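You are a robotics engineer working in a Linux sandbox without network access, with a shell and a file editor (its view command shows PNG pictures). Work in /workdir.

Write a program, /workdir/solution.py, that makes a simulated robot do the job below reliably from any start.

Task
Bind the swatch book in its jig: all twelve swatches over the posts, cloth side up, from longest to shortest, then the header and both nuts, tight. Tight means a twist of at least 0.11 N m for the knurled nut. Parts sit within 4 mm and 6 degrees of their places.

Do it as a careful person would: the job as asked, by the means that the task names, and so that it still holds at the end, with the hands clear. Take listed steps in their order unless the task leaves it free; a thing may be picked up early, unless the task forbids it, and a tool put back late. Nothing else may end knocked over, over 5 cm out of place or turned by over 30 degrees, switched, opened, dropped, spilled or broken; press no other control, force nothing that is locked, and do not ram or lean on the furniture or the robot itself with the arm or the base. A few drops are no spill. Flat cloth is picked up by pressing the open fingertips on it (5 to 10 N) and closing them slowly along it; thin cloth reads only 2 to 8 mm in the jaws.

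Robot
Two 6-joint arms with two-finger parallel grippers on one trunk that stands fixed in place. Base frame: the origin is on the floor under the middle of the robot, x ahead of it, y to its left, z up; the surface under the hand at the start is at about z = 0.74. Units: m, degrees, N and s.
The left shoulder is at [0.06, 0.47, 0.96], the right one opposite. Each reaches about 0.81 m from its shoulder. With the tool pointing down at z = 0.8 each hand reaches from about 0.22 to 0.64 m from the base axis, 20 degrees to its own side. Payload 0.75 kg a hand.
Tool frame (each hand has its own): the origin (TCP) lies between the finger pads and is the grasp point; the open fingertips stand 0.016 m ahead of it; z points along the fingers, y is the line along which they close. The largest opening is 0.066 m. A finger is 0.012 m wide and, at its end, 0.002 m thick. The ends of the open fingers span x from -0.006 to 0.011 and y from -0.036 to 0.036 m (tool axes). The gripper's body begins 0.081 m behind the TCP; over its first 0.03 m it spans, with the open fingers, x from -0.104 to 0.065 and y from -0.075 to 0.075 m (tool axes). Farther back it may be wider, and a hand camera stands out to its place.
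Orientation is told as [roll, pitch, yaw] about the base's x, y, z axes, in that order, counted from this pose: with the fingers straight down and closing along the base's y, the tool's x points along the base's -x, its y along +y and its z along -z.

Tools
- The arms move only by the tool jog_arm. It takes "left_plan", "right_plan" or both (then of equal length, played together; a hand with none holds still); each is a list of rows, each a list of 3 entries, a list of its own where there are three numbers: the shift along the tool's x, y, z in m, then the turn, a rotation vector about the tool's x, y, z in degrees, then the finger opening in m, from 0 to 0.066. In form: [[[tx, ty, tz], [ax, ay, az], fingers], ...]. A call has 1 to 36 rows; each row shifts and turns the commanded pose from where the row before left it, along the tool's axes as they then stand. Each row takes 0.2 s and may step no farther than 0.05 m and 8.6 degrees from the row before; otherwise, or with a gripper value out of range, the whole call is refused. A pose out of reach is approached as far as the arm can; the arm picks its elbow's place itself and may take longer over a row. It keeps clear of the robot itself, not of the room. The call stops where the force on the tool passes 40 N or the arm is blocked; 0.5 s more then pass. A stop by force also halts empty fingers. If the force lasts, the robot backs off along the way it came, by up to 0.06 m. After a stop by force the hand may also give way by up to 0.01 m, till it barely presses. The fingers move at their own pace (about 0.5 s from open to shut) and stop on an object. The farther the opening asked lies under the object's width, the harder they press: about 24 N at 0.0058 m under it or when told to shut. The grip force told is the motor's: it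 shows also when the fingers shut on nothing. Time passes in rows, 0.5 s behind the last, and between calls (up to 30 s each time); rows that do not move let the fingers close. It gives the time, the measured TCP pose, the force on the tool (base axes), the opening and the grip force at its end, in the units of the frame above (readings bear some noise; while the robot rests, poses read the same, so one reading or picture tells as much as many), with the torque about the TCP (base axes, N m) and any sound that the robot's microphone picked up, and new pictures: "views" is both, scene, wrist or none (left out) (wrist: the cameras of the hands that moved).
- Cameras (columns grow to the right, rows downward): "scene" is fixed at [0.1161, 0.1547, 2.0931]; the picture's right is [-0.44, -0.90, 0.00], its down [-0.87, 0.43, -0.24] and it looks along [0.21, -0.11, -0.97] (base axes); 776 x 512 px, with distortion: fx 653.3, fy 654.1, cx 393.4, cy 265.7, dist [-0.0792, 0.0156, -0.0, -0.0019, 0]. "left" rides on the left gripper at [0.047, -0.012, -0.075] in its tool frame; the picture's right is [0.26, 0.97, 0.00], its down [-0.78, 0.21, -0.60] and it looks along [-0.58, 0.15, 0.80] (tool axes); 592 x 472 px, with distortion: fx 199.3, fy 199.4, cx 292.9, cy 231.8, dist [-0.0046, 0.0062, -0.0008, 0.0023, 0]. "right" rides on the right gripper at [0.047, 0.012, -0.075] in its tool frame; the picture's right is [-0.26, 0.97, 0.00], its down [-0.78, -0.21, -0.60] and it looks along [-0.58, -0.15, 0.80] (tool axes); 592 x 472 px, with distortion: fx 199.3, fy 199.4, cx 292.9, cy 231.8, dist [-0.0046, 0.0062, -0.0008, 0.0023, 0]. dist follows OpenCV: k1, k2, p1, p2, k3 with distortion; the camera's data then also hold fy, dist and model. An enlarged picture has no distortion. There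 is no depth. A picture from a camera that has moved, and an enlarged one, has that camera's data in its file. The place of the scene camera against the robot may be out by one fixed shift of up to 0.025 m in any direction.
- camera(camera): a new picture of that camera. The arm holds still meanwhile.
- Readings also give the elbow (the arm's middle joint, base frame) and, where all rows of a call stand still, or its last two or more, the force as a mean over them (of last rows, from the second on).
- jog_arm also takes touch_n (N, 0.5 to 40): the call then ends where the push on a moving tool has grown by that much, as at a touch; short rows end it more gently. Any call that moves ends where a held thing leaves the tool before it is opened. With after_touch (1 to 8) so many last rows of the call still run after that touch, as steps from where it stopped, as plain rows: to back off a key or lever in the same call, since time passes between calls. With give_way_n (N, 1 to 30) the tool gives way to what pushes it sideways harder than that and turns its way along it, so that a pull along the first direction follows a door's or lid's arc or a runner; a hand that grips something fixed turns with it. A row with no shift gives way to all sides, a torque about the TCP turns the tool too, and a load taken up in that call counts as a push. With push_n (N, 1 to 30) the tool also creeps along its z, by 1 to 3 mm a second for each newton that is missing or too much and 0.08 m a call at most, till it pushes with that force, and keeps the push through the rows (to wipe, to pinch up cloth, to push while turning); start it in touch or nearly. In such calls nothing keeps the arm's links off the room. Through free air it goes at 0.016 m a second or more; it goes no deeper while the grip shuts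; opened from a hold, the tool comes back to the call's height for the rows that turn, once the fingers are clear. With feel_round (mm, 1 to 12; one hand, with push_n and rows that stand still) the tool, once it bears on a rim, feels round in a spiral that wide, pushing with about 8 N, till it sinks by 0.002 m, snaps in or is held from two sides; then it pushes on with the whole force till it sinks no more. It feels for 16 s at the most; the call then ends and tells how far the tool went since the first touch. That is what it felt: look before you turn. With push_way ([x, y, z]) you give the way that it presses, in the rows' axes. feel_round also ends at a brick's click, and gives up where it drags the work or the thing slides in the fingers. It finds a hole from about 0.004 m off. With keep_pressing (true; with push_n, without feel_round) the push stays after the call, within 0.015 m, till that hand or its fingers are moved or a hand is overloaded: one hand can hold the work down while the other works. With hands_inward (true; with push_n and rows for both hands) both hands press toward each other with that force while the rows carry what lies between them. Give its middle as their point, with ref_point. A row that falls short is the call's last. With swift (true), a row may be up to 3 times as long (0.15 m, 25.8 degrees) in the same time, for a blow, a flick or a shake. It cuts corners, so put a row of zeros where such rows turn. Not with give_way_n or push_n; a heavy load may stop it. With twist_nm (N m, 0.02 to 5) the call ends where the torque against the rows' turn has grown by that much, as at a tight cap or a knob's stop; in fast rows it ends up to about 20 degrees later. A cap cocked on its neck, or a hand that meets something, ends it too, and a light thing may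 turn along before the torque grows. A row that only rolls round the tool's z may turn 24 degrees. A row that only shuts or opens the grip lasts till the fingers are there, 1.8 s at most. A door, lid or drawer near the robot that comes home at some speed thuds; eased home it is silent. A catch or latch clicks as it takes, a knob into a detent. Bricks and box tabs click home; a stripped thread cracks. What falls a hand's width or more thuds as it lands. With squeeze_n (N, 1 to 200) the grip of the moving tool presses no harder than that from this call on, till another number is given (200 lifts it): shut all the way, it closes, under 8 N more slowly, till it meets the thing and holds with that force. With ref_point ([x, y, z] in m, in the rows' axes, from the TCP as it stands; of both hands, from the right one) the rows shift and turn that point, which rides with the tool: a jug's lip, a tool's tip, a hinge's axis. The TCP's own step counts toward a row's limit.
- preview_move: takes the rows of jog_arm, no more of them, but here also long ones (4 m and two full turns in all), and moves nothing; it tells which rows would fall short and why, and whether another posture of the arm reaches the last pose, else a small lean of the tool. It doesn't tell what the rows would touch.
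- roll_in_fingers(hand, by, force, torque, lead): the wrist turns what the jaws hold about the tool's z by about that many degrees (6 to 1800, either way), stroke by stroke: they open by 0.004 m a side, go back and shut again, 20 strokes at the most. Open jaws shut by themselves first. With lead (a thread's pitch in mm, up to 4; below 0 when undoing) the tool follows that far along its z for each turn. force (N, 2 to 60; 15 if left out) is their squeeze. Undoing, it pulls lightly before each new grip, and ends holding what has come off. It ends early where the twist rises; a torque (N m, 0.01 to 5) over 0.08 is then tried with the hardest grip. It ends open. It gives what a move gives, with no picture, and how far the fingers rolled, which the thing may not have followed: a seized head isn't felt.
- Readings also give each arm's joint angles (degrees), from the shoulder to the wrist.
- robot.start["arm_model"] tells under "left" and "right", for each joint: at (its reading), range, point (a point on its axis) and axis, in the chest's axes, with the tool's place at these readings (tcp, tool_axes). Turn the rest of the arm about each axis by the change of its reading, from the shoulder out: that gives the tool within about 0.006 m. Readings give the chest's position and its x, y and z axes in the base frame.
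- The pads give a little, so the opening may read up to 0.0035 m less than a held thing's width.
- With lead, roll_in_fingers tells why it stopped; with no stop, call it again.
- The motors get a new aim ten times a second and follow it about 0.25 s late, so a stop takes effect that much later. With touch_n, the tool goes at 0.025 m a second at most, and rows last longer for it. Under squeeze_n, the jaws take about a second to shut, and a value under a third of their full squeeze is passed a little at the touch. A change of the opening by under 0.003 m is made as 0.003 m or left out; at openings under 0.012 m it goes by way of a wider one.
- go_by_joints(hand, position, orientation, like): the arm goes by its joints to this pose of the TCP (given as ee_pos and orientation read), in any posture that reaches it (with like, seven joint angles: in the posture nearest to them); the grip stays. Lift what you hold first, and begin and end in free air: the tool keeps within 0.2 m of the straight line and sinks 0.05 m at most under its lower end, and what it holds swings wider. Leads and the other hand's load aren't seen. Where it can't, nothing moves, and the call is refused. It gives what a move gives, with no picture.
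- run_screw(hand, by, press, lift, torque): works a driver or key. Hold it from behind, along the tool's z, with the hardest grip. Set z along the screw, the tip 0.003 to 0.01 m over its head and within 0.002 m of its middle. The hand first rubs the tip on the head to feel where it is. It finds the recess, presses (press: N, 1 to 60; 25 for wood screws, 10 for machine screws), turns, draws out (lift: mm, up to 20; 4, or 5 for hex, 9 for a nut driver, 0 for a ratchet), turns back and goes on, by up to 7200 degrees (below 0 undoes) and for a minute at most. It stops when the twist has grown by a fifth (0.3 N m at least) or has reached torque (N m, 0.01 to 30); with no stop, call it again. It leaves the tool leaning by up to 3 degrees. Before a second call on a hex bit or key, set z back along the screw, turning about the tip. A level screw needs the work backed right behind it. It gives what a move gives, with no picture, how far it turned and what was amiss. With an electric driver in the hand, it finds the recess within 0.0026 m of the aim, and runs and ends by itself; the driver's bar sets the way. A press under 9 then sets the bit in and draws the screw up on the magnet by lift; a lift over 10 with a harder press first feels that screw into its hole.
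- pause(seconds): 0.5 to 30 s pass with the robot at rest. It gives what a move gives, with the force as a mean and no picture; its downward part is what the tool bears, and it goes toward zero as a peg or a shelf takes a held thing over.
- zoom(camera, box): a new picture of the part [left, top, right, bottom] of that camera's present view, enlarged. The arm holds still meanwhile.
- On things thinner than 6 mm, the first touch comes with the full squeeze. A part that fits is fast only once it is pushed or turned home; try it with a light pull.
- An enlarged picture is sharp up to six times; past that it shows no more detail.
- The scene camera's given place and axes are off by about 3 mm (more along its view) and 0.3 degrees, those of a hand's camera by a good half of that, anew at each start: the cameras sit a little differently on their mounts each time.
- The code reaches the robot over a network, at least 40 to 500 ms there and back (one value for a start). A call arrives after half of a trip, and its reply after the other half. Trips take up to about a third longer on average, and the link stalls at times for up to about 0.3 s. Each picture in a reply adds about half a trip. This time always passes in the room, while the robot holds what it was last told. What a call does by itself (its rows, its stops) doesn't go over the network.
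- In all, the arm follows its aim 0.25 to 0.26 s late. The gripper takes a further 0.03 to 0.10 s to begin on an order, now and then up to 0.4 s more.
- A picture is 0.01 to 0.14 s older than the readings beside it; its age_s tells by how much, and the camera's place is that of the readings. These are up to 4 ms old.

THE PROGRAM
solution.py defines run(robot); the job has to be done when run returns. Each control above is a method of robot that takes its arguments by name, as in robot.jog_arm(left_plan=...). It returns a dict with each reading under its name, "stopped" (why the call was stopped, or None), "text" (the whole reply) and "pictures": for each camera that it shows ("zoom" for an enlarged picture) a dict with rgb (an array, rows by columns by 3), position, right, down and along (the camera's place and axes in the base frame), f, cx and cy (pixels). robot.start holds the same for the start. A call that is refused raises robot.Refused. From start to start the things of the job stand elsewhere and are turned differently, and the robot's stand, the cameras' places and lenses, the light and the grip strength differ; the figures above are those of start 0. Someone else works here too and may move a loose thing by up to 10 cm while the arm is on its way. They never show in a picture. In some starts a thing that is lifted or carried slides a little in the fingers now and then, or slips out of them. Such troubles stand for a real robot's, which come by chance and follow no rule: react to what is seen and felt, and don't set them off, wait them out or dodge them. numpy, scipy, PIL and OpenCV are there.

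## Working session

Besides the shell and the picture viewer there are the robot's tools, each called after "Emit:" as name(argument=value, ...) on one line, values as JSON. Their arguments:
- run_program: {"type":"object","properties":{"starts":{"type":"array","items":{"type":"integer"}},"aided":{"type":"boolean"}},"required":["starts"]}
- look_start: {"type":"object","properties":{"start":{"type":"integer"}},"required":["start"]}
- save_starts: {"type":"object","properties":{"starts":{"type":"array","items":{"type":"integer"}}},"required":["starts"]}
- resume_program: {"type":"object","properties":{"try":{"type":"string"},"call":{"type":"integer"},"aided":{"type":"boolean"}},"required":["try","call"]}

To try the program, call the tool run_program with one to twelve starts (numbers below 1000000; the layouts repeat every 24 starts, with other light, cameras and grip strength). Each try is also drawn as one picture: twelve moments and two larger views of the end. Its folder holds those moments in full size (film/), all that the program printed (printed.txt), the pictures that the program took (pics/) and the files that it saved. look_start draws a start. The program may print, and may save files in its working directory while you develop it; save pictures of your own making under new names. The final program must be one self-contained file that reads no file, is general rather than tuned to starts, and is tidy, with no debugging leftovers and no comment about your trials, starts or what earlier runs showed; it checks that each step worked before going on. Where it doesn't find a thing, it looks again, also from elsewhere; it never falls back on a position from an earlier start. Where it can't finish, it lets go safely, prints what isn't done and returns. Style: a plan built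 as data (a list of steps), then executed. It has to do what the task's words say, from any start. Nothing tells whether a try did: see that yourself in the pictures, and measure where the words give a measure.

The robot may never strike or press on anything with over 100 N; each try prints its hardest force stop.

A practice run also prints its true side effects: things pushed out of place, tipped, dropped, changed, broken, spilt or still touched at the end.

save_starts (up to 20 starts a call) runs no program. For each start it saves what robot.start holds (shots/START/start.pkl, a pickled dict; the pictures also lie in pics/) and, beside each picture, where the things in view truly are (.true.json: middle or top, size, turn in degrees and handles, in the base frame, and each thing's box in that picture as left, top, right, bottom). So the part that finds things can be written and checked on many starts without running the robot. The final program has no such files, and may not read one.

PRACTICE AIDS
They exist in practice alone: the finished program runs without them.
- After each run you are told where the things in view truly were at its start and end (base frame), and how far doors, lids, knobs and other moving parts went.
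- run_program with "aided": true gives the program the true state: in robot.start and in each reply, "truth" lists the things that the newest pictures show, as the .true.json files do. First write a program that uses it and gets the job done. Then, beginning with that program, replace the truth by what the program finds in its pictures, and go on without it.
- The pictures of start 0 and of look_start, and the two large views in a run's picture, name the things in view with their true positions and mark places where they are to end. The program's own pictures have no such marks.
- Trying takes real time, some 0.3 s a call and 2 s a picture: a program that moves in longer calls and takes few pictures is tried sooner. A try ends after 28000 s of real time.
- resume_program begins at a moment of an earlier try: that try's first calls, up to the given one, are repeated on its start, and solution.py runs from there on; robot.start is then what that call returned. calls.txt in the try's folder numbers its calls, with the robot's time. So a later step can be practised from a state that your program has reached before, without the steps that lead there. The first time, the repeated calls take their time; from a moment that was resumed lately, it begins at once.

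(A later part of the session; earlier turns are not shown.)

```bash
cd /workdir; cat src/i_nuts.py src/j_job.py
```

```text
# ---------------------------------------------------------------- the nuts

FOOT = np.array([0, 0, -NUT_HEIGHT])
LEAD_IN = 0.003               # how far a centred nut drops over its post before the thread takes
RUN_DOWN = 0.006              # and how far it runs on the thread
SEATED = 0.0014               # the widest gap that a picture shows under a seated nut
NIP = 28 * DEG                # in longer strokes a nut that no longer turns would roll out of the fingers
TIGHT = 0.11


def sight_header(arm, table, nut, T):
    """One picture of the header and of a nut at about this pose; gives the view and the header's pose in it."""
    header = table.header
    view = arm.look(np.vstack([apply(header.T, header.corners(0.002)[::2]), apply(T, nut.corners(0.005))]))
    bare = view.covered.copy()
    view.cover(nut.corners(0.001), T)
    for other in table.nuts:
        if other.placed and other is not nut:
            view.cover(other.corners(0.002), other.T)
    fit = locate(view, header, header.T, [0.004, 0.004, 0.003, 0.5 * DEG, 0.5 * DEG, 3 * DEG], 0.008)
    note("  header", dshow(gap(header.T, fit.T)), fit.seen.round(2), fit.support.round(2))
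    view.covered = bare
    if fit.support[1] < 0.4 or fit.seen[1] < 0.3:
        raise Trouble("the header is not to be seen")
    return view, fit.T


def gap_under(arm, table, nut):
    """Looks for a nut on its post and gives the gap between it and the header; None if it is not there."""
    expected = nut.T if nut.placed else shift(z=RUN_DOWN) @ table.seat(nut)
    view, header = sight_header(arm, table, nut, expected)
    fit = locate(view, nut, expected, [0.003, 0.003, 0.002, 1 * DEG, 1 * DEG, 1e-4], 0.006)
    x, y, z = apply(inv(header) @ fit.T, FOOT) - (0, nut.post, 0)
    note("  NUT", mm((x, y, z)), "to go", mm(nut.to_go), fit.seen.round(2), fit.support.round(2), TRUE_NUT(arm))
    if fit.support[0] < 0.55 or np.hypot(x, y) > 0.004:
        return None
    nut.T = level(*fit.T[:3, 3])
    if z > SEATED:
        nut.to_go = np.clip(nut.to_go, z - 0.0013, z + 0.0003)
    return z


def swing_round(arm, place, hold, end, pace=7.5 * DEG, **options):
    """Swings the hand about the upright through a place, as far as this azimuth."""
    start = heading(arm.pose @ inv(hold))
    count = int(abs(end - start) / pace) + 1
    arm.move(*[level(*place, azimuth) @ hold for azimuth in np.linspace(start, end, count + 1)[1:]], **options)


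def turn_nut(arm, nut, hold, half, twist, pace=7.5 * DEG):
    """Turns the gripped nut clockwise and opens the fingers; tells whether its twist ended the stroke."""
    start, end, stiff = heading(arm.pose @ inv(hold)), arm.azimuth(nut.T) - half, False
    try:
        swing_round(arm, nut.T[:3, 3] - PITCH * half / np.pi * UP, hold, end, pace, free=False, twist_nm=twist)
    except Stopped as stop:
        stiff = "torque" in str(stop)
        if not stiff:
            raise
    advance = PITCH * (start - heading(arm.pose @ inv(hold))) / (2 * np.pi)
    note("  TURN", "%.0f of %.0f" % (advance / PITCH * 360, (start - end) / DEG), twist, "STIFF" if stiff else "free",
         "roll %.3f" % (np.array(arm.reply[arm.name + "_ft_torque"]) @ arm.tcp[:3, 2]), mm(arm.pose[:3, 3] - apply(nut.T @ hold, (0, 0, 0))), mm(arm.width))
    nut.T, nut.to_go = shift(z=-advance) @ nut.T, nut.to_go - advance
    nut.torques += (-arm.tcp[:3, 2] @ arm.reply[arm.name + "_ft_torque"],)
    arm.grip(NUT_OPENING)
    return stiff


def start_nut(arm, table):
    """Sets the held nut on its post and turns it into the thread."""
    nut, seat = arm.held, table.seat(arm.held)
    half = np.clip(stroke_of(arm, seat, inv(arm.load)), 15 * DEG, 45 * DEG)
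    tip = apply(table.header.T, (0, nut.post, TIP_ABOVE_HEADER))

    def over(rise):
        return level(*tip - FOOT + rise * UP, arm.azimuth(seat) + half) @ inv(arm.load)
    for _ in range(4):
        eye = apply(inv(arm.load), arm.mount[:3, 3])
        clear = 0.003 + 0.012 * (eye[2] + NUT_HEIGHT) / -eye[0]
        travel(arm, arm.pulled_in(over(clear + 0.004)))
        arm.move(over(clear), step=0.004)
        view, header = sight_header(arm, table, nut, arm.pose @ arm.load)
        view.cover(nut.corners(), inspect(arm, view))
        tip, foot = fit_tip(view, header, nut.post)[:3, 3], apply(arm.load, FOOT)
        arm.settle(over(0.002), foot, across=0.001, height=0.003, tries=3)
        for stir in (0, 0.0013, 0.002, 0.003):
            arm.creep(over(-LEAD_IN - 0.003), foot, free=False, stir=stir)
            sunk = tip - apply(inspect(arm), FOOT)
            note("  SUNK", mm(stir), mm(sunk), "hand", mm(tip - apply(arm.pose, foot)))
            if sunk[2] > 0.7 * LEAD_IN:
                break
        if sunk[2] > 0.7 * LEAD_IN and np.hypot(*sunk[:2]) < 0.004:
            nut.T, nut.placed, nut.to_go, arm.held = level(*tip - FOOT - LEAD_IN * UP), True, RUN_DOWN, None
            turn_nut(arm, nut, inv(arm.load), half, TIGHT)
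            return
    raise Trouble("%s did not go onto its post" % nut.name)


def surround(arm, table, nut, hold, half):
    """Brings the open fingers round a nut on its post, at the start of a stroke; gives the gap under the nut."""
    def goal():
        return level(*nut.T[:3, 3], arm.azimuth(nut.T) + half) @ hold

    def look():
        measured = gap_under(arm, table, nut)
        if measured is None:
            nut.placed, nut.T = False, None
            raise Trouble("%s is not on its post" % nut.name)
        return measured
    if arm.in_step and np.linalg.norm(arm.miss(goal())) < 0.01:
        swing_round(arm, nut.T[:3, 3], hold, arm.azimuth(nut.T) + half)
    else:
        arm.opening = NUT_OPENING
        travel(arm, arm.pulled_in(shift(z=0.02) @ goal()))
        look()
        arm.move(goal(), step=0.008)
    measured = look()
    arm.settle(goal(), across=0.0015, tries=3)
    return measured


def run_down(arm, table, nut, hold):
    """Turns a nut till it bears on the header: in long strokes at first, in short ones near the end."""
    longest, twist, stiff = stroke_of(arm, table.seat(nut), hold), 0.06, False
    for _ in range(60):
        half = np.clip(np.pi * (nut.to_go - 0.0003) / PITCH, 20 * DEG, longest)
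        if surround(arm, table, nut, hold, half) < SEATED and (stiff or nut.to_go < -0.0006):
            return
        twist = min(twist + 0.015 * stiff, TIGHT)
        arm.grip(0)
        stiff = turn_nut(arm, nut, hold, half, twist)
    raise Trouble("%s does not run down" % nut.name)


def tighten(arm, table, nut, hold, nips):
    """Nips a seated nut up at least that often, and on till the wrist has felt the twist that is asked for."""
    felt = False
    for count in range(nips + 8):
        if surround(arm, table, nut, hold, NIP / 2) > SEATED + 0.0005:
            run_down(arm, table, nut, hold)
        if felt and count >= nips:
            return
        arm.grip(0)
        stiff = turn_nut(arm, nut, hold, NIP / 2, 2 * TIGHT if count < nips else 1.1 * TIGHT, 3.5 * DEG)
        felt = felt or stiff or nut.torques[-1] - np.median(nut.torques) > 1.1 * TIGHT
        note("  FELT", felt, "%.3f" % (nut.torques[-1] - np.median(nut.torques)))
    raise Trouble("%s does not feel tight" % nut.name)


# ---------------------------------------------------------------- the job

class Job:
    """The robot's two arms and its table; each method is a step, which raises Trouble if it did not work."""

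    def __init__(self, robot):
        self.arms = [Arm(robot, name) for name in ("left", "right")]
        self.table = Table(robot)
        self.working = None       # the arm that is not parked

    def use(self, arm):
        """Parks the other arm, so that this one has the table to itself."""
        if self.working not in (None, arm):
            travel(self.working, park_pose(self.working))
        self.working = arm
        return arm

    def clear_the_view(self):
        for arm in self.arms:
            arm.swing_to(arm.posture(park_pose(arm)))

    def survey(self):
        self.use(None)
        self.table.survey()

    def calibrate(self, arm):
        calibrate(self.use(arm), self.table)

    def leg_at_posts(self, part):
        leg = cheapest(final_legs(self.arms, self.table, Room(self.arms, self.table, part), part))
        self.use(leg.arm)
        return replace(leg, grasp=leg.hold)

    def look_at_posts(self, part):
        """Looks whether a part is on the posts already; tells whether it is."""
        table, leg = self.table, self.leg_at_posts(part)
        arm, seat = leg.arm, table.seat(part)
        if part.kind == "nut":
            seat = level(*seat[:3, 3], arm.azimuth(seat))
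        arm.opening = OPEN
        travel(arm, arm.pulled_in(raised(seat @ leg.hold, POST_TOP + 0.025)))
        if part.kind != "nut":
            return look_at_stack(arm, table, part, table.posts)
        part.to_go = RUN_DOWN
        part.placed = gap_under(arm, table, part) is not None
        return part.placed

    def find(self, part):
        """Looks for a part from above, on the posts, and with each hand, till its place is known."""
        if part.T is None:
            self.survey()
        is_next = all(other.placed for other in self.table.parts[:self.table.parts.index(part)])
        if is_next and (part.T is None or self.table.over_posts(part)):
            self.look_at_posts(part)
        for arm in self.arms:
            if part.T is None:
                look_around(self.use(arm), self.table, part)
        if part.T is None:
            raise Trouble("%s is not to be found" % part.name)

    def carry(self, leg):
        note("== LEG", leg.part.name, leg.arm.name, "cost %.1f" % leg.cost, "lean %.0f" % (np.arccos(-leg.hold[2, 2]) / DEG), show(leg.part.T), "STOP " + show(leg.stop) if leg.stop is not None else "")
        self.use(leg.arm)
        take(self.table, leg)
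        if leg.stop is not None:
            set_down(leg.arm, self.table, leg.stop)
        elif leg.part.kind == "nut":
            start_nut(leg.arm, self.table)
        else:
            thread(leg.arm, self.table)

    def free_small_parts(self):
        """Takes nuts and header aside if the stack would later be in the way of the hand that fetches them."""
        arms, table = self.arms, self.table
        for _ in range(4):
            legs = (way_aside(arms, table, part) for part in table.nuts + [table.header] if part.T is not None and gets_shut_in(arms, table, part))
            leg = next(filter(None, legs), None)
            if leg is None:
                return
            self.carry(leg)

    def put_on(self, part):
        """Brings a part onto the posts."""
        for _ in range(6):
            if not part.placed:
                self.find(part)
            if part.placed:
                return
            if self.table.caught(part):
                ease_home(self.table, self.leg_at_posts(part))
            else:
                self.carry(next_leg(self.arms, self.table, part))
        raise Trouble("%s does not get home" % part.name)

    def screw_down(self, nut):
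        self.put_on(nut)
        leg = self.leg_at_posts(nut)
        run_down(leg.arm, self.table, nut, leg.hold)

    def tighten(self, nut, nips):
        self.put_on(nut)
        leg = self.leg_at_posts(nut)
        tighten(leg.arm, self.table, nut, leg.hold, nips)

    def check_book(self):
        self.use(None)
        wrong = self.table.out_of_order()
        if wrong:
            raise Trouble("not to be seen in the stack: " + ", ".join(part.name for part in wrong))

    def withdraw(self):
        """Empties the working hand and parks it."""
        if self.working is not None:
            empty_hand(self.working, self.table)
        self.use(None)

    def start_afresh(self):
        self.withdraw()
        self.table.survey()


@dataclass
class Step:
    what: str
    action: callable
    args: tuple = ()
    needed: bool = True


def make_plan(job):
    table = job.table
    plan = [Step("take the arms out of the camera's view", job.clear_the_view), Step("find the parts", job.survey)]
    plan += [Step("locate the %s hand" % arm.name, job.calibrate, (arm,)) for arm in job.arms]
    plan += [Step("look the table over", job.survey), Step("clear the ground round the jig", job.free_small_parts, needed=False)]
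    plan += [Step("put %s over the posts" % part.name, job.put_on, (part,)) for part in table.swatches + [table.header]]
    for nut in table.nuts:
        plan += [Step("screw %s down" % nut.name, job.screw_down, (nut,)), Step("tighten %s" % nut.name, job.tighten, (nut, 3))]
    plan += [Step("retighten %s" % table.nuts[0].name, job.tighten, (table.nuts[0], 1)), Step("check the book", job.check_book)]
    return plan


def attempt(job, step, tries=5):
    """Does a step; after a mishap, starts afresh from what the table then shows. Tells whether it worked."""
    for count in range(tries):
        try:
            if count:
                job.start_afresh()
            note("==== STEP", step.what, count)
            step.action(*step.args)
            return True
        except Exception as trouble:
            print("Trouble with the step '%s': %s" % (step.what, trouble))
            note("!!!!", traceback.format_exc(limit=-3) if not isinstance(trouble, Trouble) else repr(trouble))
    return False


def run(robot):
    job = Job(robot)
    plan = make_plan(job)
    while plan and (attempt(job, plan[0]) or not plan[0].needed):
        plan.pop(0)
    attempt(job, Step("take the hands clear", job.withdraw), 3)
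    print("Not done: " + "; ".join(step.what for step in plan) if plan else "The book is bound.")
```

```bash
cd /workdir; cat dev/dbg.py dev/t_all.py dev/build.sh; cat dev/show.py; cat dev/fits.py | head -120
```

```text
# ---- development only
import pickle, traceback
np.set_printoptions(precision=4, suppress=True, linewidth=200)
LOG = []; STATE = {'n': 0, 't': 0, 'pics': 0}; FITS = []
NOTES = []
class Spy:
    def __init__(s, robot):
        s._r = robot; s.start = robot.start; s.Refused = robot.Refused; s.truth = robot.start.get('truth')
    def __getattr__(s, name):
        def call(**k):
            r = getattr(s._r, name)(**k); STATE['n'] += 1; STATE['t'] = r.get('time', STATE['t'])
            LOG.append((STATE['n'], name, k, {a: (b if a != 'pictures' else {c: {x: y for x, y in p.items() if x != 'rgb'} for c, p in b.items()}) for a, b in r.items()}))
            STATE['pics'] += len(r.get('pictures') or {})
            if r.get('truth'): s.truth = r['truth']
            if 'heard' in r.get('text', '') or 'sound' in r.get('text', ''): note('SOUND', [l for l in r['text'].split('\n') if 'heard' in l or 'sound' in l])
            return r
        return call
def note(*a):
    NOTES.append('%d t%.0f ' % (STATE['n'], STATE['t']) + ' '.join(str(x) for x in a))
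def dump(**more):
    pickle.dump(LOG, open('log.pkl', 'wb')); open('notes.txt', 'w').write('\n'.join(NOTES) + '\n')
    pickle.dump(FITS, open('fits.pkl', 'wb'))
    if more: pickle.dump(more, open('more.pkl', 'wb'))
def mm(v): return np.round(np.array(v) * 1000, 1)
def show(T): return '%s yaw %.1f tilt %s' % (mm(T[:3, 3]), heading(T) / DEG, np.round(T[:2, 2] / DEG, 1))
def dshow(d): return '%s %s' % (mm(d[:3]), np.round(np.array(d[3:]) / DEG, 1))
def freeze(arms, table):
    import zlib
    A = [{k: v for k, v in a.__dict__.items() if k not in ('robot', 'reply', 'lens', 'held')} for a in arms]
    B = {k: v for k, v in table.__dict__.items() if k not in ('robot', 'swatches', 'header', 'nuts', 'parts', 'overhead')}
    L = [{k: v for k, v in a.lens.__dict__.items() if k not in ('img',)} for a in arms]
    held = [table.parts.index(a.held) if a.held else None for a in arms]
    open('state_%d.bin' % STATE['n'], 'wb').write(zlib.compress(pickle.dumps((A, B, L, held, [p.__dict__ for p in table.parts]))))
def thaw(robot, blob):
    import zlib, base64
    A, B, L, held, P = pickle.loads(zlib.decompress(base64.b64decode(blob)))
    table = Table(robot); table.__dict__.update(B); arms = []
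    for p, d in zip(table.parts, P): p.__dict__.update(d)
    for a, l, h in zip(A, L, held):
        arm = Arm.__new__(Arm); arm.__dict__.update(a); arm.robot = robot
        arm.lens = View.__new__(View); arm.lens.__dict__.update(l); arm.held = None if h is None else table.parts[h]; arms.append(arm)
    return arms, table

def _record(name):
    import zlib
    inner = globals()[name]
    def wrapped(view, part, *a, **k):
        item = dict(n=STATE['n'], pic=STATE['pics'], name=name, T=view.T.copy(), covered=zlib.compress(view.covered.tobytes()), hand=getattr(view, 'hand', None),
                    part=(part.kind, part.name, part.length, part.thick) if isinstance(part, Part) else part, a=a, k=k)
        r = inner(view, part, *a, **k); item['result'] = r.T if isinstance(r, Fit) else r; FITS.append(item)
        return r
    globals()[name] = wrapped
for _n in ('locate', 'fit_posts'):
    if _n in globals(): _record(_n)

def TRUE_NUT(arm):
    L = [t for t in (getattr(arm.robot, 'truth', None) or []) if t['name'].startswith('knurled')]
    L = sorted(L, key=lambda t: np.hypot(t['centre'][0] - arm.pose[0, 3] - .011, t['centre'][1] - arm.pose[1, 3] - .005))
    return (L[0]['centre'], L[0]['yaw'], L[0]['tilt']) if L else ''

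_Job, _attempt, _run = Job, attempt, run
def attempt(job, step, *a):
    if step.what.startswith(('screw', 'put swatch 1 ', 'put the header', 'tighten')): freeze(job.arms, job.table)
    ok = _attempt(job, step, *a); dump(); return ok
def run(robot):
    try: _run(Spy(robot))
    finally: dump(); print('calls', STATE['n'], 'time', STATE['t'])
#!/bin/bash
# usage: build.sh [test file] [state file] -> solution.py
cd /workdir; cat src/*.py > solution.py
if [ -n "$1" ]; then cat dev/dbg.py "$1" >> solution.py; fi
if [ -n "$2" ]; then echo "BLOB = '$(base64 -w0 $2)'" >> solution.py; fi
cat src/*.py dev/dbg.py > dev/sol.py
python3 -m py_compile solution.py
"""show.py run:call[:kind[:k]] ... -> /tmp/m.png with the k-th locate() of these calls, run anew (green expected, red result)"""
import sys; sys.path.insert(0,'/workdir/dev')
from fits import *
out=[]
for a in sys.argv[1:]:
    a=a.split(':'); run=glob.glob('runs/'+a[0].replace('_','_start'))[0]; fs=pics(run)
    L=[it for it in items(run) if it['name']=='locate' and it['n']==int(a[1]) and (len(a)<3 or it['part'][0]==a[2])]
    it=L[int(a[3]) if len(a)>3 else 0]
    v=view_of(run,it,fs); part=Part(*it['part']); f=locate(v,part,*it['a'],**it['k'])
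    print(':'.join(a),dshow(gap(it['a'][0],f.T)),f.seen,f.support)
    im=draw(v,part,[it['a'][0],f.T]); cv2.putText(im,':'.join(a),(5,20),0,.6,(255,255,0),2); out.append(im)
save(grid(out,3 if len(out)>4 else 2),scale=.85 if len(out)>4 else 1)
import sys; sys.path.insert(0,'/workdir/dev')
from replay import *
import zlib, sol
def pics(run):
    fs=[f for f in glob.glob(run+'/pics/*.png') if not f.split('/')[-1].startswith('000_')]
    return sorted(fs,key=lambda f:int(f.split('/')[-1].split('_')[0]))
def view_of(run,it,fs=None):
    v=View(load((fs or pics(run))[it['pic']-1])); v.T=it['T']; v.hand=it['hand']
    v.covered=np.frombuffer(zlib.decompress(it['covered']),np.uint8).reshape(v.height,v.width).copy(); return v
def items(run): return pickle.load(open(run+'/fits.pkl','rb'))
def draw(v,part,Ts,scale=1):
    img=cv2.resize(v.img*(1-.3*v.covered[...,None]),None,fx=scale,fy=scale,interpolation=cv2.INTER_CUBIC)
    for T,c in zip(Ts,[(0,255,0),(255,0,0),(0,255,255)]):
        for e,_,_ in edges_of(v,part,T)(T):
            for u in v.project(e[:,:3],T): cv2.circle(img,tuple(np.clip((u+.5)*scale,-999,9999).astype(int).tolist()),1,c,-1)
    return img
def state(run,n):
    import base64
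    return thaw(None, base64.b64encode(open(f'{run}/state_{n}.bin','rb').read()))
def heightpic(tb,v,part=None,box=(.2,.72,-.2,.35),scale=1):
    xs,ys=np.arange(box[0],box[1],CELL),np.arange(box[2],box[3],CELL)
    im=v.patch(shift(z=TABLE),xs,ys)[0]; pts=v.patch(shift(z=TABLE),xs,ys)[2]
    h=np.clip((tb.heights(part)[cells(pts)]-TABLE)/.025,0,1)
    im2=im*.6; im2[...,2]+=h*150
    return np.hstack([im[::-1,::-1],im2[::-1,::-1]])
def surveys(run): return [int(f.split('/')[-1].split('_')[0]) for f in pics(run) if 'scene' in f]
```

```bash
cd /workdir; ls runs | tail -30; grep -h -E "TURN|NUT |FELT|SUNK|tip |STEP|!!!!" runs/028_start72/notes.txt | sed -n '18,140p' | cut -c1-150
```

```text
022_start0
023_start0
024_start0
025_start0
026_start11
026_start12
026_start13
026_start15
026_start16
026_start19
026_start2
026_start21
026_start22
026_start23
026_start5
026_start7
027_start51
027_start53
027_start54
027_start65
028_start72
028_start73
028_start74
028_start76
028_start79
028_start80
028_start81
028_start82
029_start0
030_start2
371 t560 ==== STEP put swatch 12 over the posts 0
394 t588 ==== STEP put the header over the posts 0
415 t622 ==== STEP screw the left nut down 0
427 t646   tip [ 0.7 -0.4  0. ] [1. 1. 1.] [1.   1.   0.75]
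430 t649   SUNK 0 [-0.9 -0.4  3.2] hand [-0.3 -0.3  3. ]
431 t652   TURN 90 of 90 0.11 free roll 0.082 [-1.8 -0.8  0.2] 16.3
434 t658   NUT [ 1.3 -0.6  6.4] to go 5.8 [1. 1.] [1.   0.86] ([0.528, 0.041, 0.838], -139.0, 0)
437 t668   TURN 120 of 120 0.06 free roll -0.015 [-2.8 -3.6  1.2] 16.0
440 t673   NUT [ 1.4 -0.6  5.9] to go 5.4 [1. 1.] [0.92 0.96] ([0.527, 0.041, 0.838], 102.0, 0)
442 t679   TURN 120 of 120 0.06 free roll -0.016 [-2.6 -4.   1. ] 16.0
445 t684   NUT [ 1.2 -0.6  5.7] to go 5.1 [1. 1.] [0.96 0.93] ([0.527, 0.041, 0.837], -20.0, 0)
447 t692   TURN 121 of 120 0.06 free roll 0.078 [-2.1 -2.5 -0.7] 15.7
450 t697   NUT [0.7 0.3 5.5] to go 4.7 [1. 1.] [0.96 0.89] ([0.527, 0.041, 0.837], -140.0, 0)
452 t704   TURN 121 of 120 0.06 free roll -0.038 [-2.1 -3.  -0. ] 16.0
455 t710   NUT [0.7 0.1 5.2] to go 4.4 [1. 1.] [0.92 0.93] ([0.527, 0.041, 0.837], 101.0, 0)
457 t719   TURN 121 of 120 0.06 free roll 0.020 [-1.8 -2.4  0.1] 15.7
460 t724   NUT [ 0.8 -0.1  4.8] to go 4.1 [1. 1.] [0.92 0.96] ([0.527, 0.041, 0.836], -23.0, 0)
462 t732   TURN 121 of 120 0.06 free roll -0.018 [-1.4 -2.7  0.1] 15.7
465 t737   NUT [ 0.8 -0.   4.5] to go 3.7 [1. 1.] [0.96 0.82] ([0.527, 0.041, 0.836], -141.0, 0)
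467 t744   TURN 121 of 120 0.06 free roll 0.063 [-1.8 -2.  -0.2] 16.0
470 t749   NUT [ 1.1 -0.4  4. ] to go 3.4 [1. 1.] [0.96 1.  ] ([0.527, 0.041, 0.836], 99.0, 0)
472 t758   TURN 121 of 120 0.06 free roll -0.040 [-1.7 -3.4  0.3] 15.7
475 t764   NUT [ 0.2 -1.1  4.2] to go 3.1 [1. 1.] [0.92 0.82] ([0.527, 0.041, 0.835], -24.0, 0)
477 t770   TURN 121 of 120 0.06 free roll 0.011 [-1.3 -2.5  0.1] 15.7
480 t775   NUT [ 0.5 -0.2  3.6] to go 2.7 [1. 1.] [0.92 1.  ] ([0.527, 0.041, 0.835], -142.0, 0)
482 t781   TURN 121 of 121 0.06 free roll -0.006 [-1.6 -2.5  0.3] 16.0
485 t787   NUT [ 0.8 -0.4  3.1] to go 2.4 [1. 1.] [0.88 1.  ] ([0.527, 0.041, 0.835], 98.0, 0)
487 t793   TURN 120 of 120 0.06 free roll -0.061 [-1.4 -1.8 -0.7] 15.7
490 t798   NUT [ 0.8 -0.5  1.9] to go 2.1 [1. 1.] [0.92 0.89] ([0.527, 0.041, 0.834], -26.0, 0)
492 t804   TURN 120 of 120 0.06 free roll 0.057 [-1.4 -1.3 -0.6] 15.7
495 t810   NUT [0.3 0.4 1.6] to go 1.7 [1. 1.] [0.96 0.89] ([0.528, 0.041, 0.834], -141.0, 0)
497 t816   TURN 120 of 120 0.06 free roll 0.020 [-1.9 -2.5  0.2] 16.0
500 t821   NUT [0.2 0.3 1.3] to go 1.4 [1. 1.] [1. 1.] ([0.527, 0.041, 0.834], 99.0, 0)
502 t830   TURN 121 of 120 0.06 free roll 0.011 [-1.9 -2.4  0.5] 15.7
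505 t836   NUT [0.1 0.1 0.9] to go 1.1 [1. 1.] [1.   0.89] ([0.527, 0.041, 0.833], -27.0, 0)
507 t842   TURN 121 of 120 0.06 free roll 0.052 [-2.1 -1.5 -0.6] 15.7
510 t847   NUT [-1.4 -1.2  1.4] to go 0.7 [1. 1.] [0.96 0.93] ([0.527, 0.041, 0.833], -142.0, 0)
513 t856   TURN 120 of 120 0.06 free roll -0.009 [-0.1 -1.1  1. ] 16.0
516 t861   NUT [-1.7 -0.3  1.1] to go 0.4 [1. 1.] [0.96 1.  ] ([0.527, 0.041, 0.833], 98.0, 0)
519 t866   TURN 40 of 40 0.06 free roll 0.084 [ 0.4 -0.4 -0.1] 16.0
522 t869   NUT [-1.8 -0.3  0.8] to go 0.3 [1. 1.] [1.   0.89] ([0.527, 0.041, 0.833], 57.0, 0)
524 t872   TURN 40 of 40 0.06 free roll 0.055 [ 1.1 -0.8  1.3] 15.7
527 t875   NUT [-0.6 -0.5  0.2] to go 0.2 [1. 1.] [0.92 1.  ] ([0.527, 0.041, 0.833], 14.0, 0)
529 t880   TURN 40 of 40 0.06 free roll 0.056 [-0.1 -1.2  1.1] 15.7
532 t883   NUT [-0.3 -0.4 -0. ] to go 0.1 [1. 1.] [0.96 0.93] ([0.527, 0.041, 0.832], -26.0, 0)
534 t886   TURN 40 of 40 0.06 free roll -0.043 [-0.5 -1.7 -0.1] 15.7
537 t889   NUT [-0.  -0.4 -0.1] to go -0.1 [1. 1.] [0.96 1.  ] ([0.527, 0.041, 0.832], -60.0, 0)
539 t892   TURN 3 of 40 0.06 STIFF roll 0.025 [-0.7 -0.1  0.3] 15.7
544 t897   NUT [-0.4 -1.2 -0.2] to go -0.1 [1. 1.] [0.96 0.96] ([0.527, 0.041, 0.832], -62.0, 0)
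546 t898   NUT [-0.2 -0.3  0. ] to go -0.1 [1. 1.] [1.   0.96] ([0.527, 0.041, 0.832], -62.0, 0)
549 t902 ==== STEP tighten the left nut 0
551 t903   NUT [-0.2 -0.5 -0.1] to go -0.1 [1. 1.] [1.   0.93] ([0.527, 0.041, 0.832], -62.0, 0)
555 t910   TURN 27 of 28 0.22 free roll -0.003 [-1.2 -1.5 -0.3] 16.0
556 t911   FELT False 0.015
558 t912   NUT [-0.2 -0.5  0. ] to go -0.1 [1. 1.] [0.96 1.  ] ([0.528, 0.039, 0.832], -68.0, 0)
560 t917   TURN 28 of 28 0.22 free roll 0.051 [-0.8 -0.7 -0.3] 16.0
561 t918   FELT False -0.035
563 t920   NUT [-0.3 -0.4  0.1] to go -0.2 [1. 1.] [1.   0.96] ([0.528, 0.039, 0.832], -70.0, 0)
565 t924   TURN 28 of 28 0.22 free roll -0.010 [-0.2 -1.2  0.5] 16.0
566 t925   FELT False 0.022
568 t926   NUT [-0.2 -0.5 -0. ] to go -0.3 [1. 1.] [0.96 0.96] ([0.528, 0.039, 0.832], -71.0, 0)
570 t931   TURN 28 of 28 0.12100000000000001 free roll 0.035 [-0.1 -1.6  0.3] 16.0
571 t932   FELT False -0.019
573 t934   NUT [-0.2 -0.4  0. ] to go -0.4 [1. 1.] [0.96 1.  ] ([0.528, 0.039, 0.832], -71.0, 0)
575 t938   TURN 28 of 28 0.12100000000000001 free roll -0.007 [-0.4 -1.2  0.1] 16.0
576 t939   FELT False 0.018
578 t941   NUT [-0.7 -0.3  0.2] to go -0.4 [1. 1.] [0.96 0.96] ([0.528, 0.039, 0.832], -72.0, 0)
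580 t945   TURN 28 of 28 0.12100000000000001 free roll -0.001 [-0.1 -0.8 -0.1] 16.0
581 t946   FELT False 0.012
583 t948   NUT [-0.3 -0.5 -0. ] to go -0.5 [1. 1.] [0.96 0.96] ([0.529, 0.039, 0.832], -72.0, 0)
585 t952   TURN 28 of 28 0.12100000000000001 free roll -0.004 [ 0.1 -1.6  1. ] 16.0
586 t953   FELT False 0.015
588 t955   NUT [-1.2 -0.2  0.4] to go -0.6 [1. 1.] [0.96 0.93] ([0.529, 0.039, 0.832], -73.0, 0)
590 t959   TURN 28 of 28 0.12100000000000001 free roll 0.000 [-0.6 -1.1 -0.6] 16.0
591 t960   FELT False 0.005
593 t962   NUT [-0.3 -0.5  0.1] to go -0.7 [1. 1.] [0.96 0.96] ([0.528, 0.039, 0.832], -73.0, 0)
595 t965   TURN 9 of 28 0.12100000000000001 STIFF roll -0.035 [ 0.5 -1.2  0.8] 15.7
596 t966   FELT True 0.035
600 t970   NUT [-1.4 -0.1  0.7] to go -0.7 [1. 1.] [1.   0.86] ([0.529, 0.039, 0.832], -73.0, 0)
602 t972   NUT [-0.4 -0.4  0.1] to go -0.7 [1. 1.] [0.92 1.  ] ([0.529, 0.039, 0.832], -73.0, 0)
603 t973 ==== STEP screw the right nut down 0
614 t990   tip [-0.6 -0.3  0. ] [0. 1. 0.] [0. 1. 0.]
618 t993   SUNK 0 [-0.5  1.5  1.3] hand [-0.6  1.5  1.1]
620 t1000   SUNK 1.3 [-1.8  0.5  4.1] hand [-1.7  1.   3.8]
621 t1004   TURN 84 of 84 0.11 free roll 0.053 [-3.6 -2.6 -0.5] 15.7
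625 t1016   NUT [ 0.7 -0.9  6.2] to go 5.8 [1. 1.] [0.83 1.  ] ([0.527, 0.001, 0.838], 21.0, 0)
627 t1018   NUT [ 0.8 -0.9  6.2] to go 5.8 [1. 1.] [0.92 0.93] ([0.527, 0.001, 0.838], 21.0, 0)
632 t1027   TURN 100 of 100 0.06 free roll 0.080 [ 0.3  0.3 -0.4] 15.4
635 t1031   NUT [ 0.8 -1.1  5.9] to go 5.5 [1. 1.] [0.92 0.96] ([0.529, 0.001, 0.838], -77.0, 0)
638 t1040   TURN 100 of 100 0.06 free roll 0.049 [ 0.1 -0.1 -0.4] 15.7
641 t1045   NUT [ 0.8 -1.   5.6] to go 5.2 [1. 1.] [0.96 0.96] ([0.529, 0.0, 0.838], 179.0, 0)
643 t1052   TURN 101 of 101 0.06 free roll 0.017 [-0.  -0.2  0.2] 16.0
646 t1057   NUT [ 0.7 -1.   5.4] to go 4.9 [1. 1.] [0.92 1.  ] ([0.529, -0.001, 0.837], 78.0, 0)
648 t1063   TURN 101 of 101 0.06 free roll 0.077 [ 0.4  0.6 -0.3] 16.0
651 t1068   NUT [ 0.8 -1.   5.1] to go 4.7 [1. 1.] [0.96 0.93] ([0.528, -0.001, 0.837], -21.0, 0)
653 t1073   TURN 100 of 100 0.06 free roll 0.037 [0.5 0.3 0. ] 15.7
656 t1078   NUT [ 0.8 -1.1  4.8] to go 4.4 [1. 1.] [1. 1.] ([0.528, -0.001, 0.837], -116.0, 0)
658 t1084   TURN 100 of 100 0.06 free roll 0.049 [ 0.   0.5 -0.5] 15.7
661 t1089   NUT [ 0.8 -1.   4.5] to go 4.1 [1. 1.] [0.96 0.86] ([0.528, -0.001, 0.836], 142.0, 0)
663 t1095   TURN 100 of 100 0.06 free roll 0.066 [1.2 0.5 1.2] 15.7
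666 t1099   NUT [ 0.7 -1.1  4.2] to go 3.8 [1. 1.] [0.96 0.96] ([0.529, -0.001, 0.836], 39.0, 0)
668 t1106   TURN 101 of 101 0.06 free roll 0.079 [0.4 1.  0.4] 16.0
671 t1110   NUT [ 0.8 -1.2  3.9] to go 3.5 [1. 1.] [1.   0.89] ([0.529, -0.001, 0.836], -62.0, 0)
673 t1116   TURN 100 of 100 0.06 free roll 0.044 [0.4 0.4 0. ] 15.7
676 t1120   NUT [ 0.8 -1.2  3.6] to go 3.3 [1. 1.] [1.   0.96] ([0.529, -0.001, 0.836], -158.0, 0)
678 t1126   TURN 100 of 100 0.06 free roll 0.084 [0.6 0.3 0.1] 15.7
681 t1130   NUT [ 0.8 -1.2  3.3] to go 3.0 [1. 1.] [1.   0.96] ([0.528, -0.001, 0.835], 102.0, 0)
683 t1136   TURN 100 of 100 0.06 free roll 0.121 [0.7 0.4 0.2] 15.7
686 t1141   NUT [ 0.8 -1.3  3.1] to go 2.7 [1. 1.] [0.96 1.  ] ([0.528, -0.001, 0.835], -2.0, 0)
688 t1146   TURN 100 of 100 0.06 free roll 0.080 [-0.6  0.7 -0.5] 16.0
691 t1151   NUT [ 0.8 -1.4  2.8] to go 2.4 [1. 1.] [0.96 0.96] ([0.528, -0.001, 0.835], -103.0, 0)
693 t1157   TURN 100 of 100 0.06 free roll 0.075 [-0.4  0.9 -0.2] 16.0
696 t1162   NUT [ 0.8 -1.2  2.6] to go 2.1 [1. 1.] [1. 1.] ([0.528, -0.001, 0.835], 157.0, 0)
698 t1169   TURN 100 of 100 0.06 free roll 0.007 [0.  0.3 0.4] 15.7
701 t1174   NUT [ 0.7 -1.3  2.3] to go 1.9 [1. 1.] [1.   0.96] ([0.528, -0.001, 0.834], 64.0, 0)
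703 t1179   TURN 100 of 100 0.06 free roll 0.087 [0.5 0.4 0.4] 15.7
706 t1184   NUT [ 0.8 -1.2  2. ] to go 1.6 [1. 1.] [0.96 0.93] ([0.528, -0.001, 0.834], -39.0, 0)
708 t1190   TURN 100 of 100 0.06 free roll 0.001 [0.6 0.2 0.5] 15.7
711 t1195   NUT [ 0.7 -1.3  1.7] to go 1.3 [1. 1.] [0.96 0.96] ([0.528, -0.001, 0.834], -141.0, 0)
713 t1201   TURN 100 of 100 0.06 free roll 0.059 [0.3 0.7 0.6] 16.0
716 t1206   NUT [ 0.7 -1.3  1.5] to go 1.0 [1. 1.] [1. 1.] ([0.529, -0.001, 0.833], 119.0, 0)
718 t1211   TURN 100 of 100 0.06 free roll 0.073 [0.  0.4 0.1] 15.7
721 t1216   NUT [ 0.8 -1.3  1.2] to go 0.8 [1. 1.] [0.96 0.96] ([0.529, -0.001, 0.833], 25.0, 0)
```

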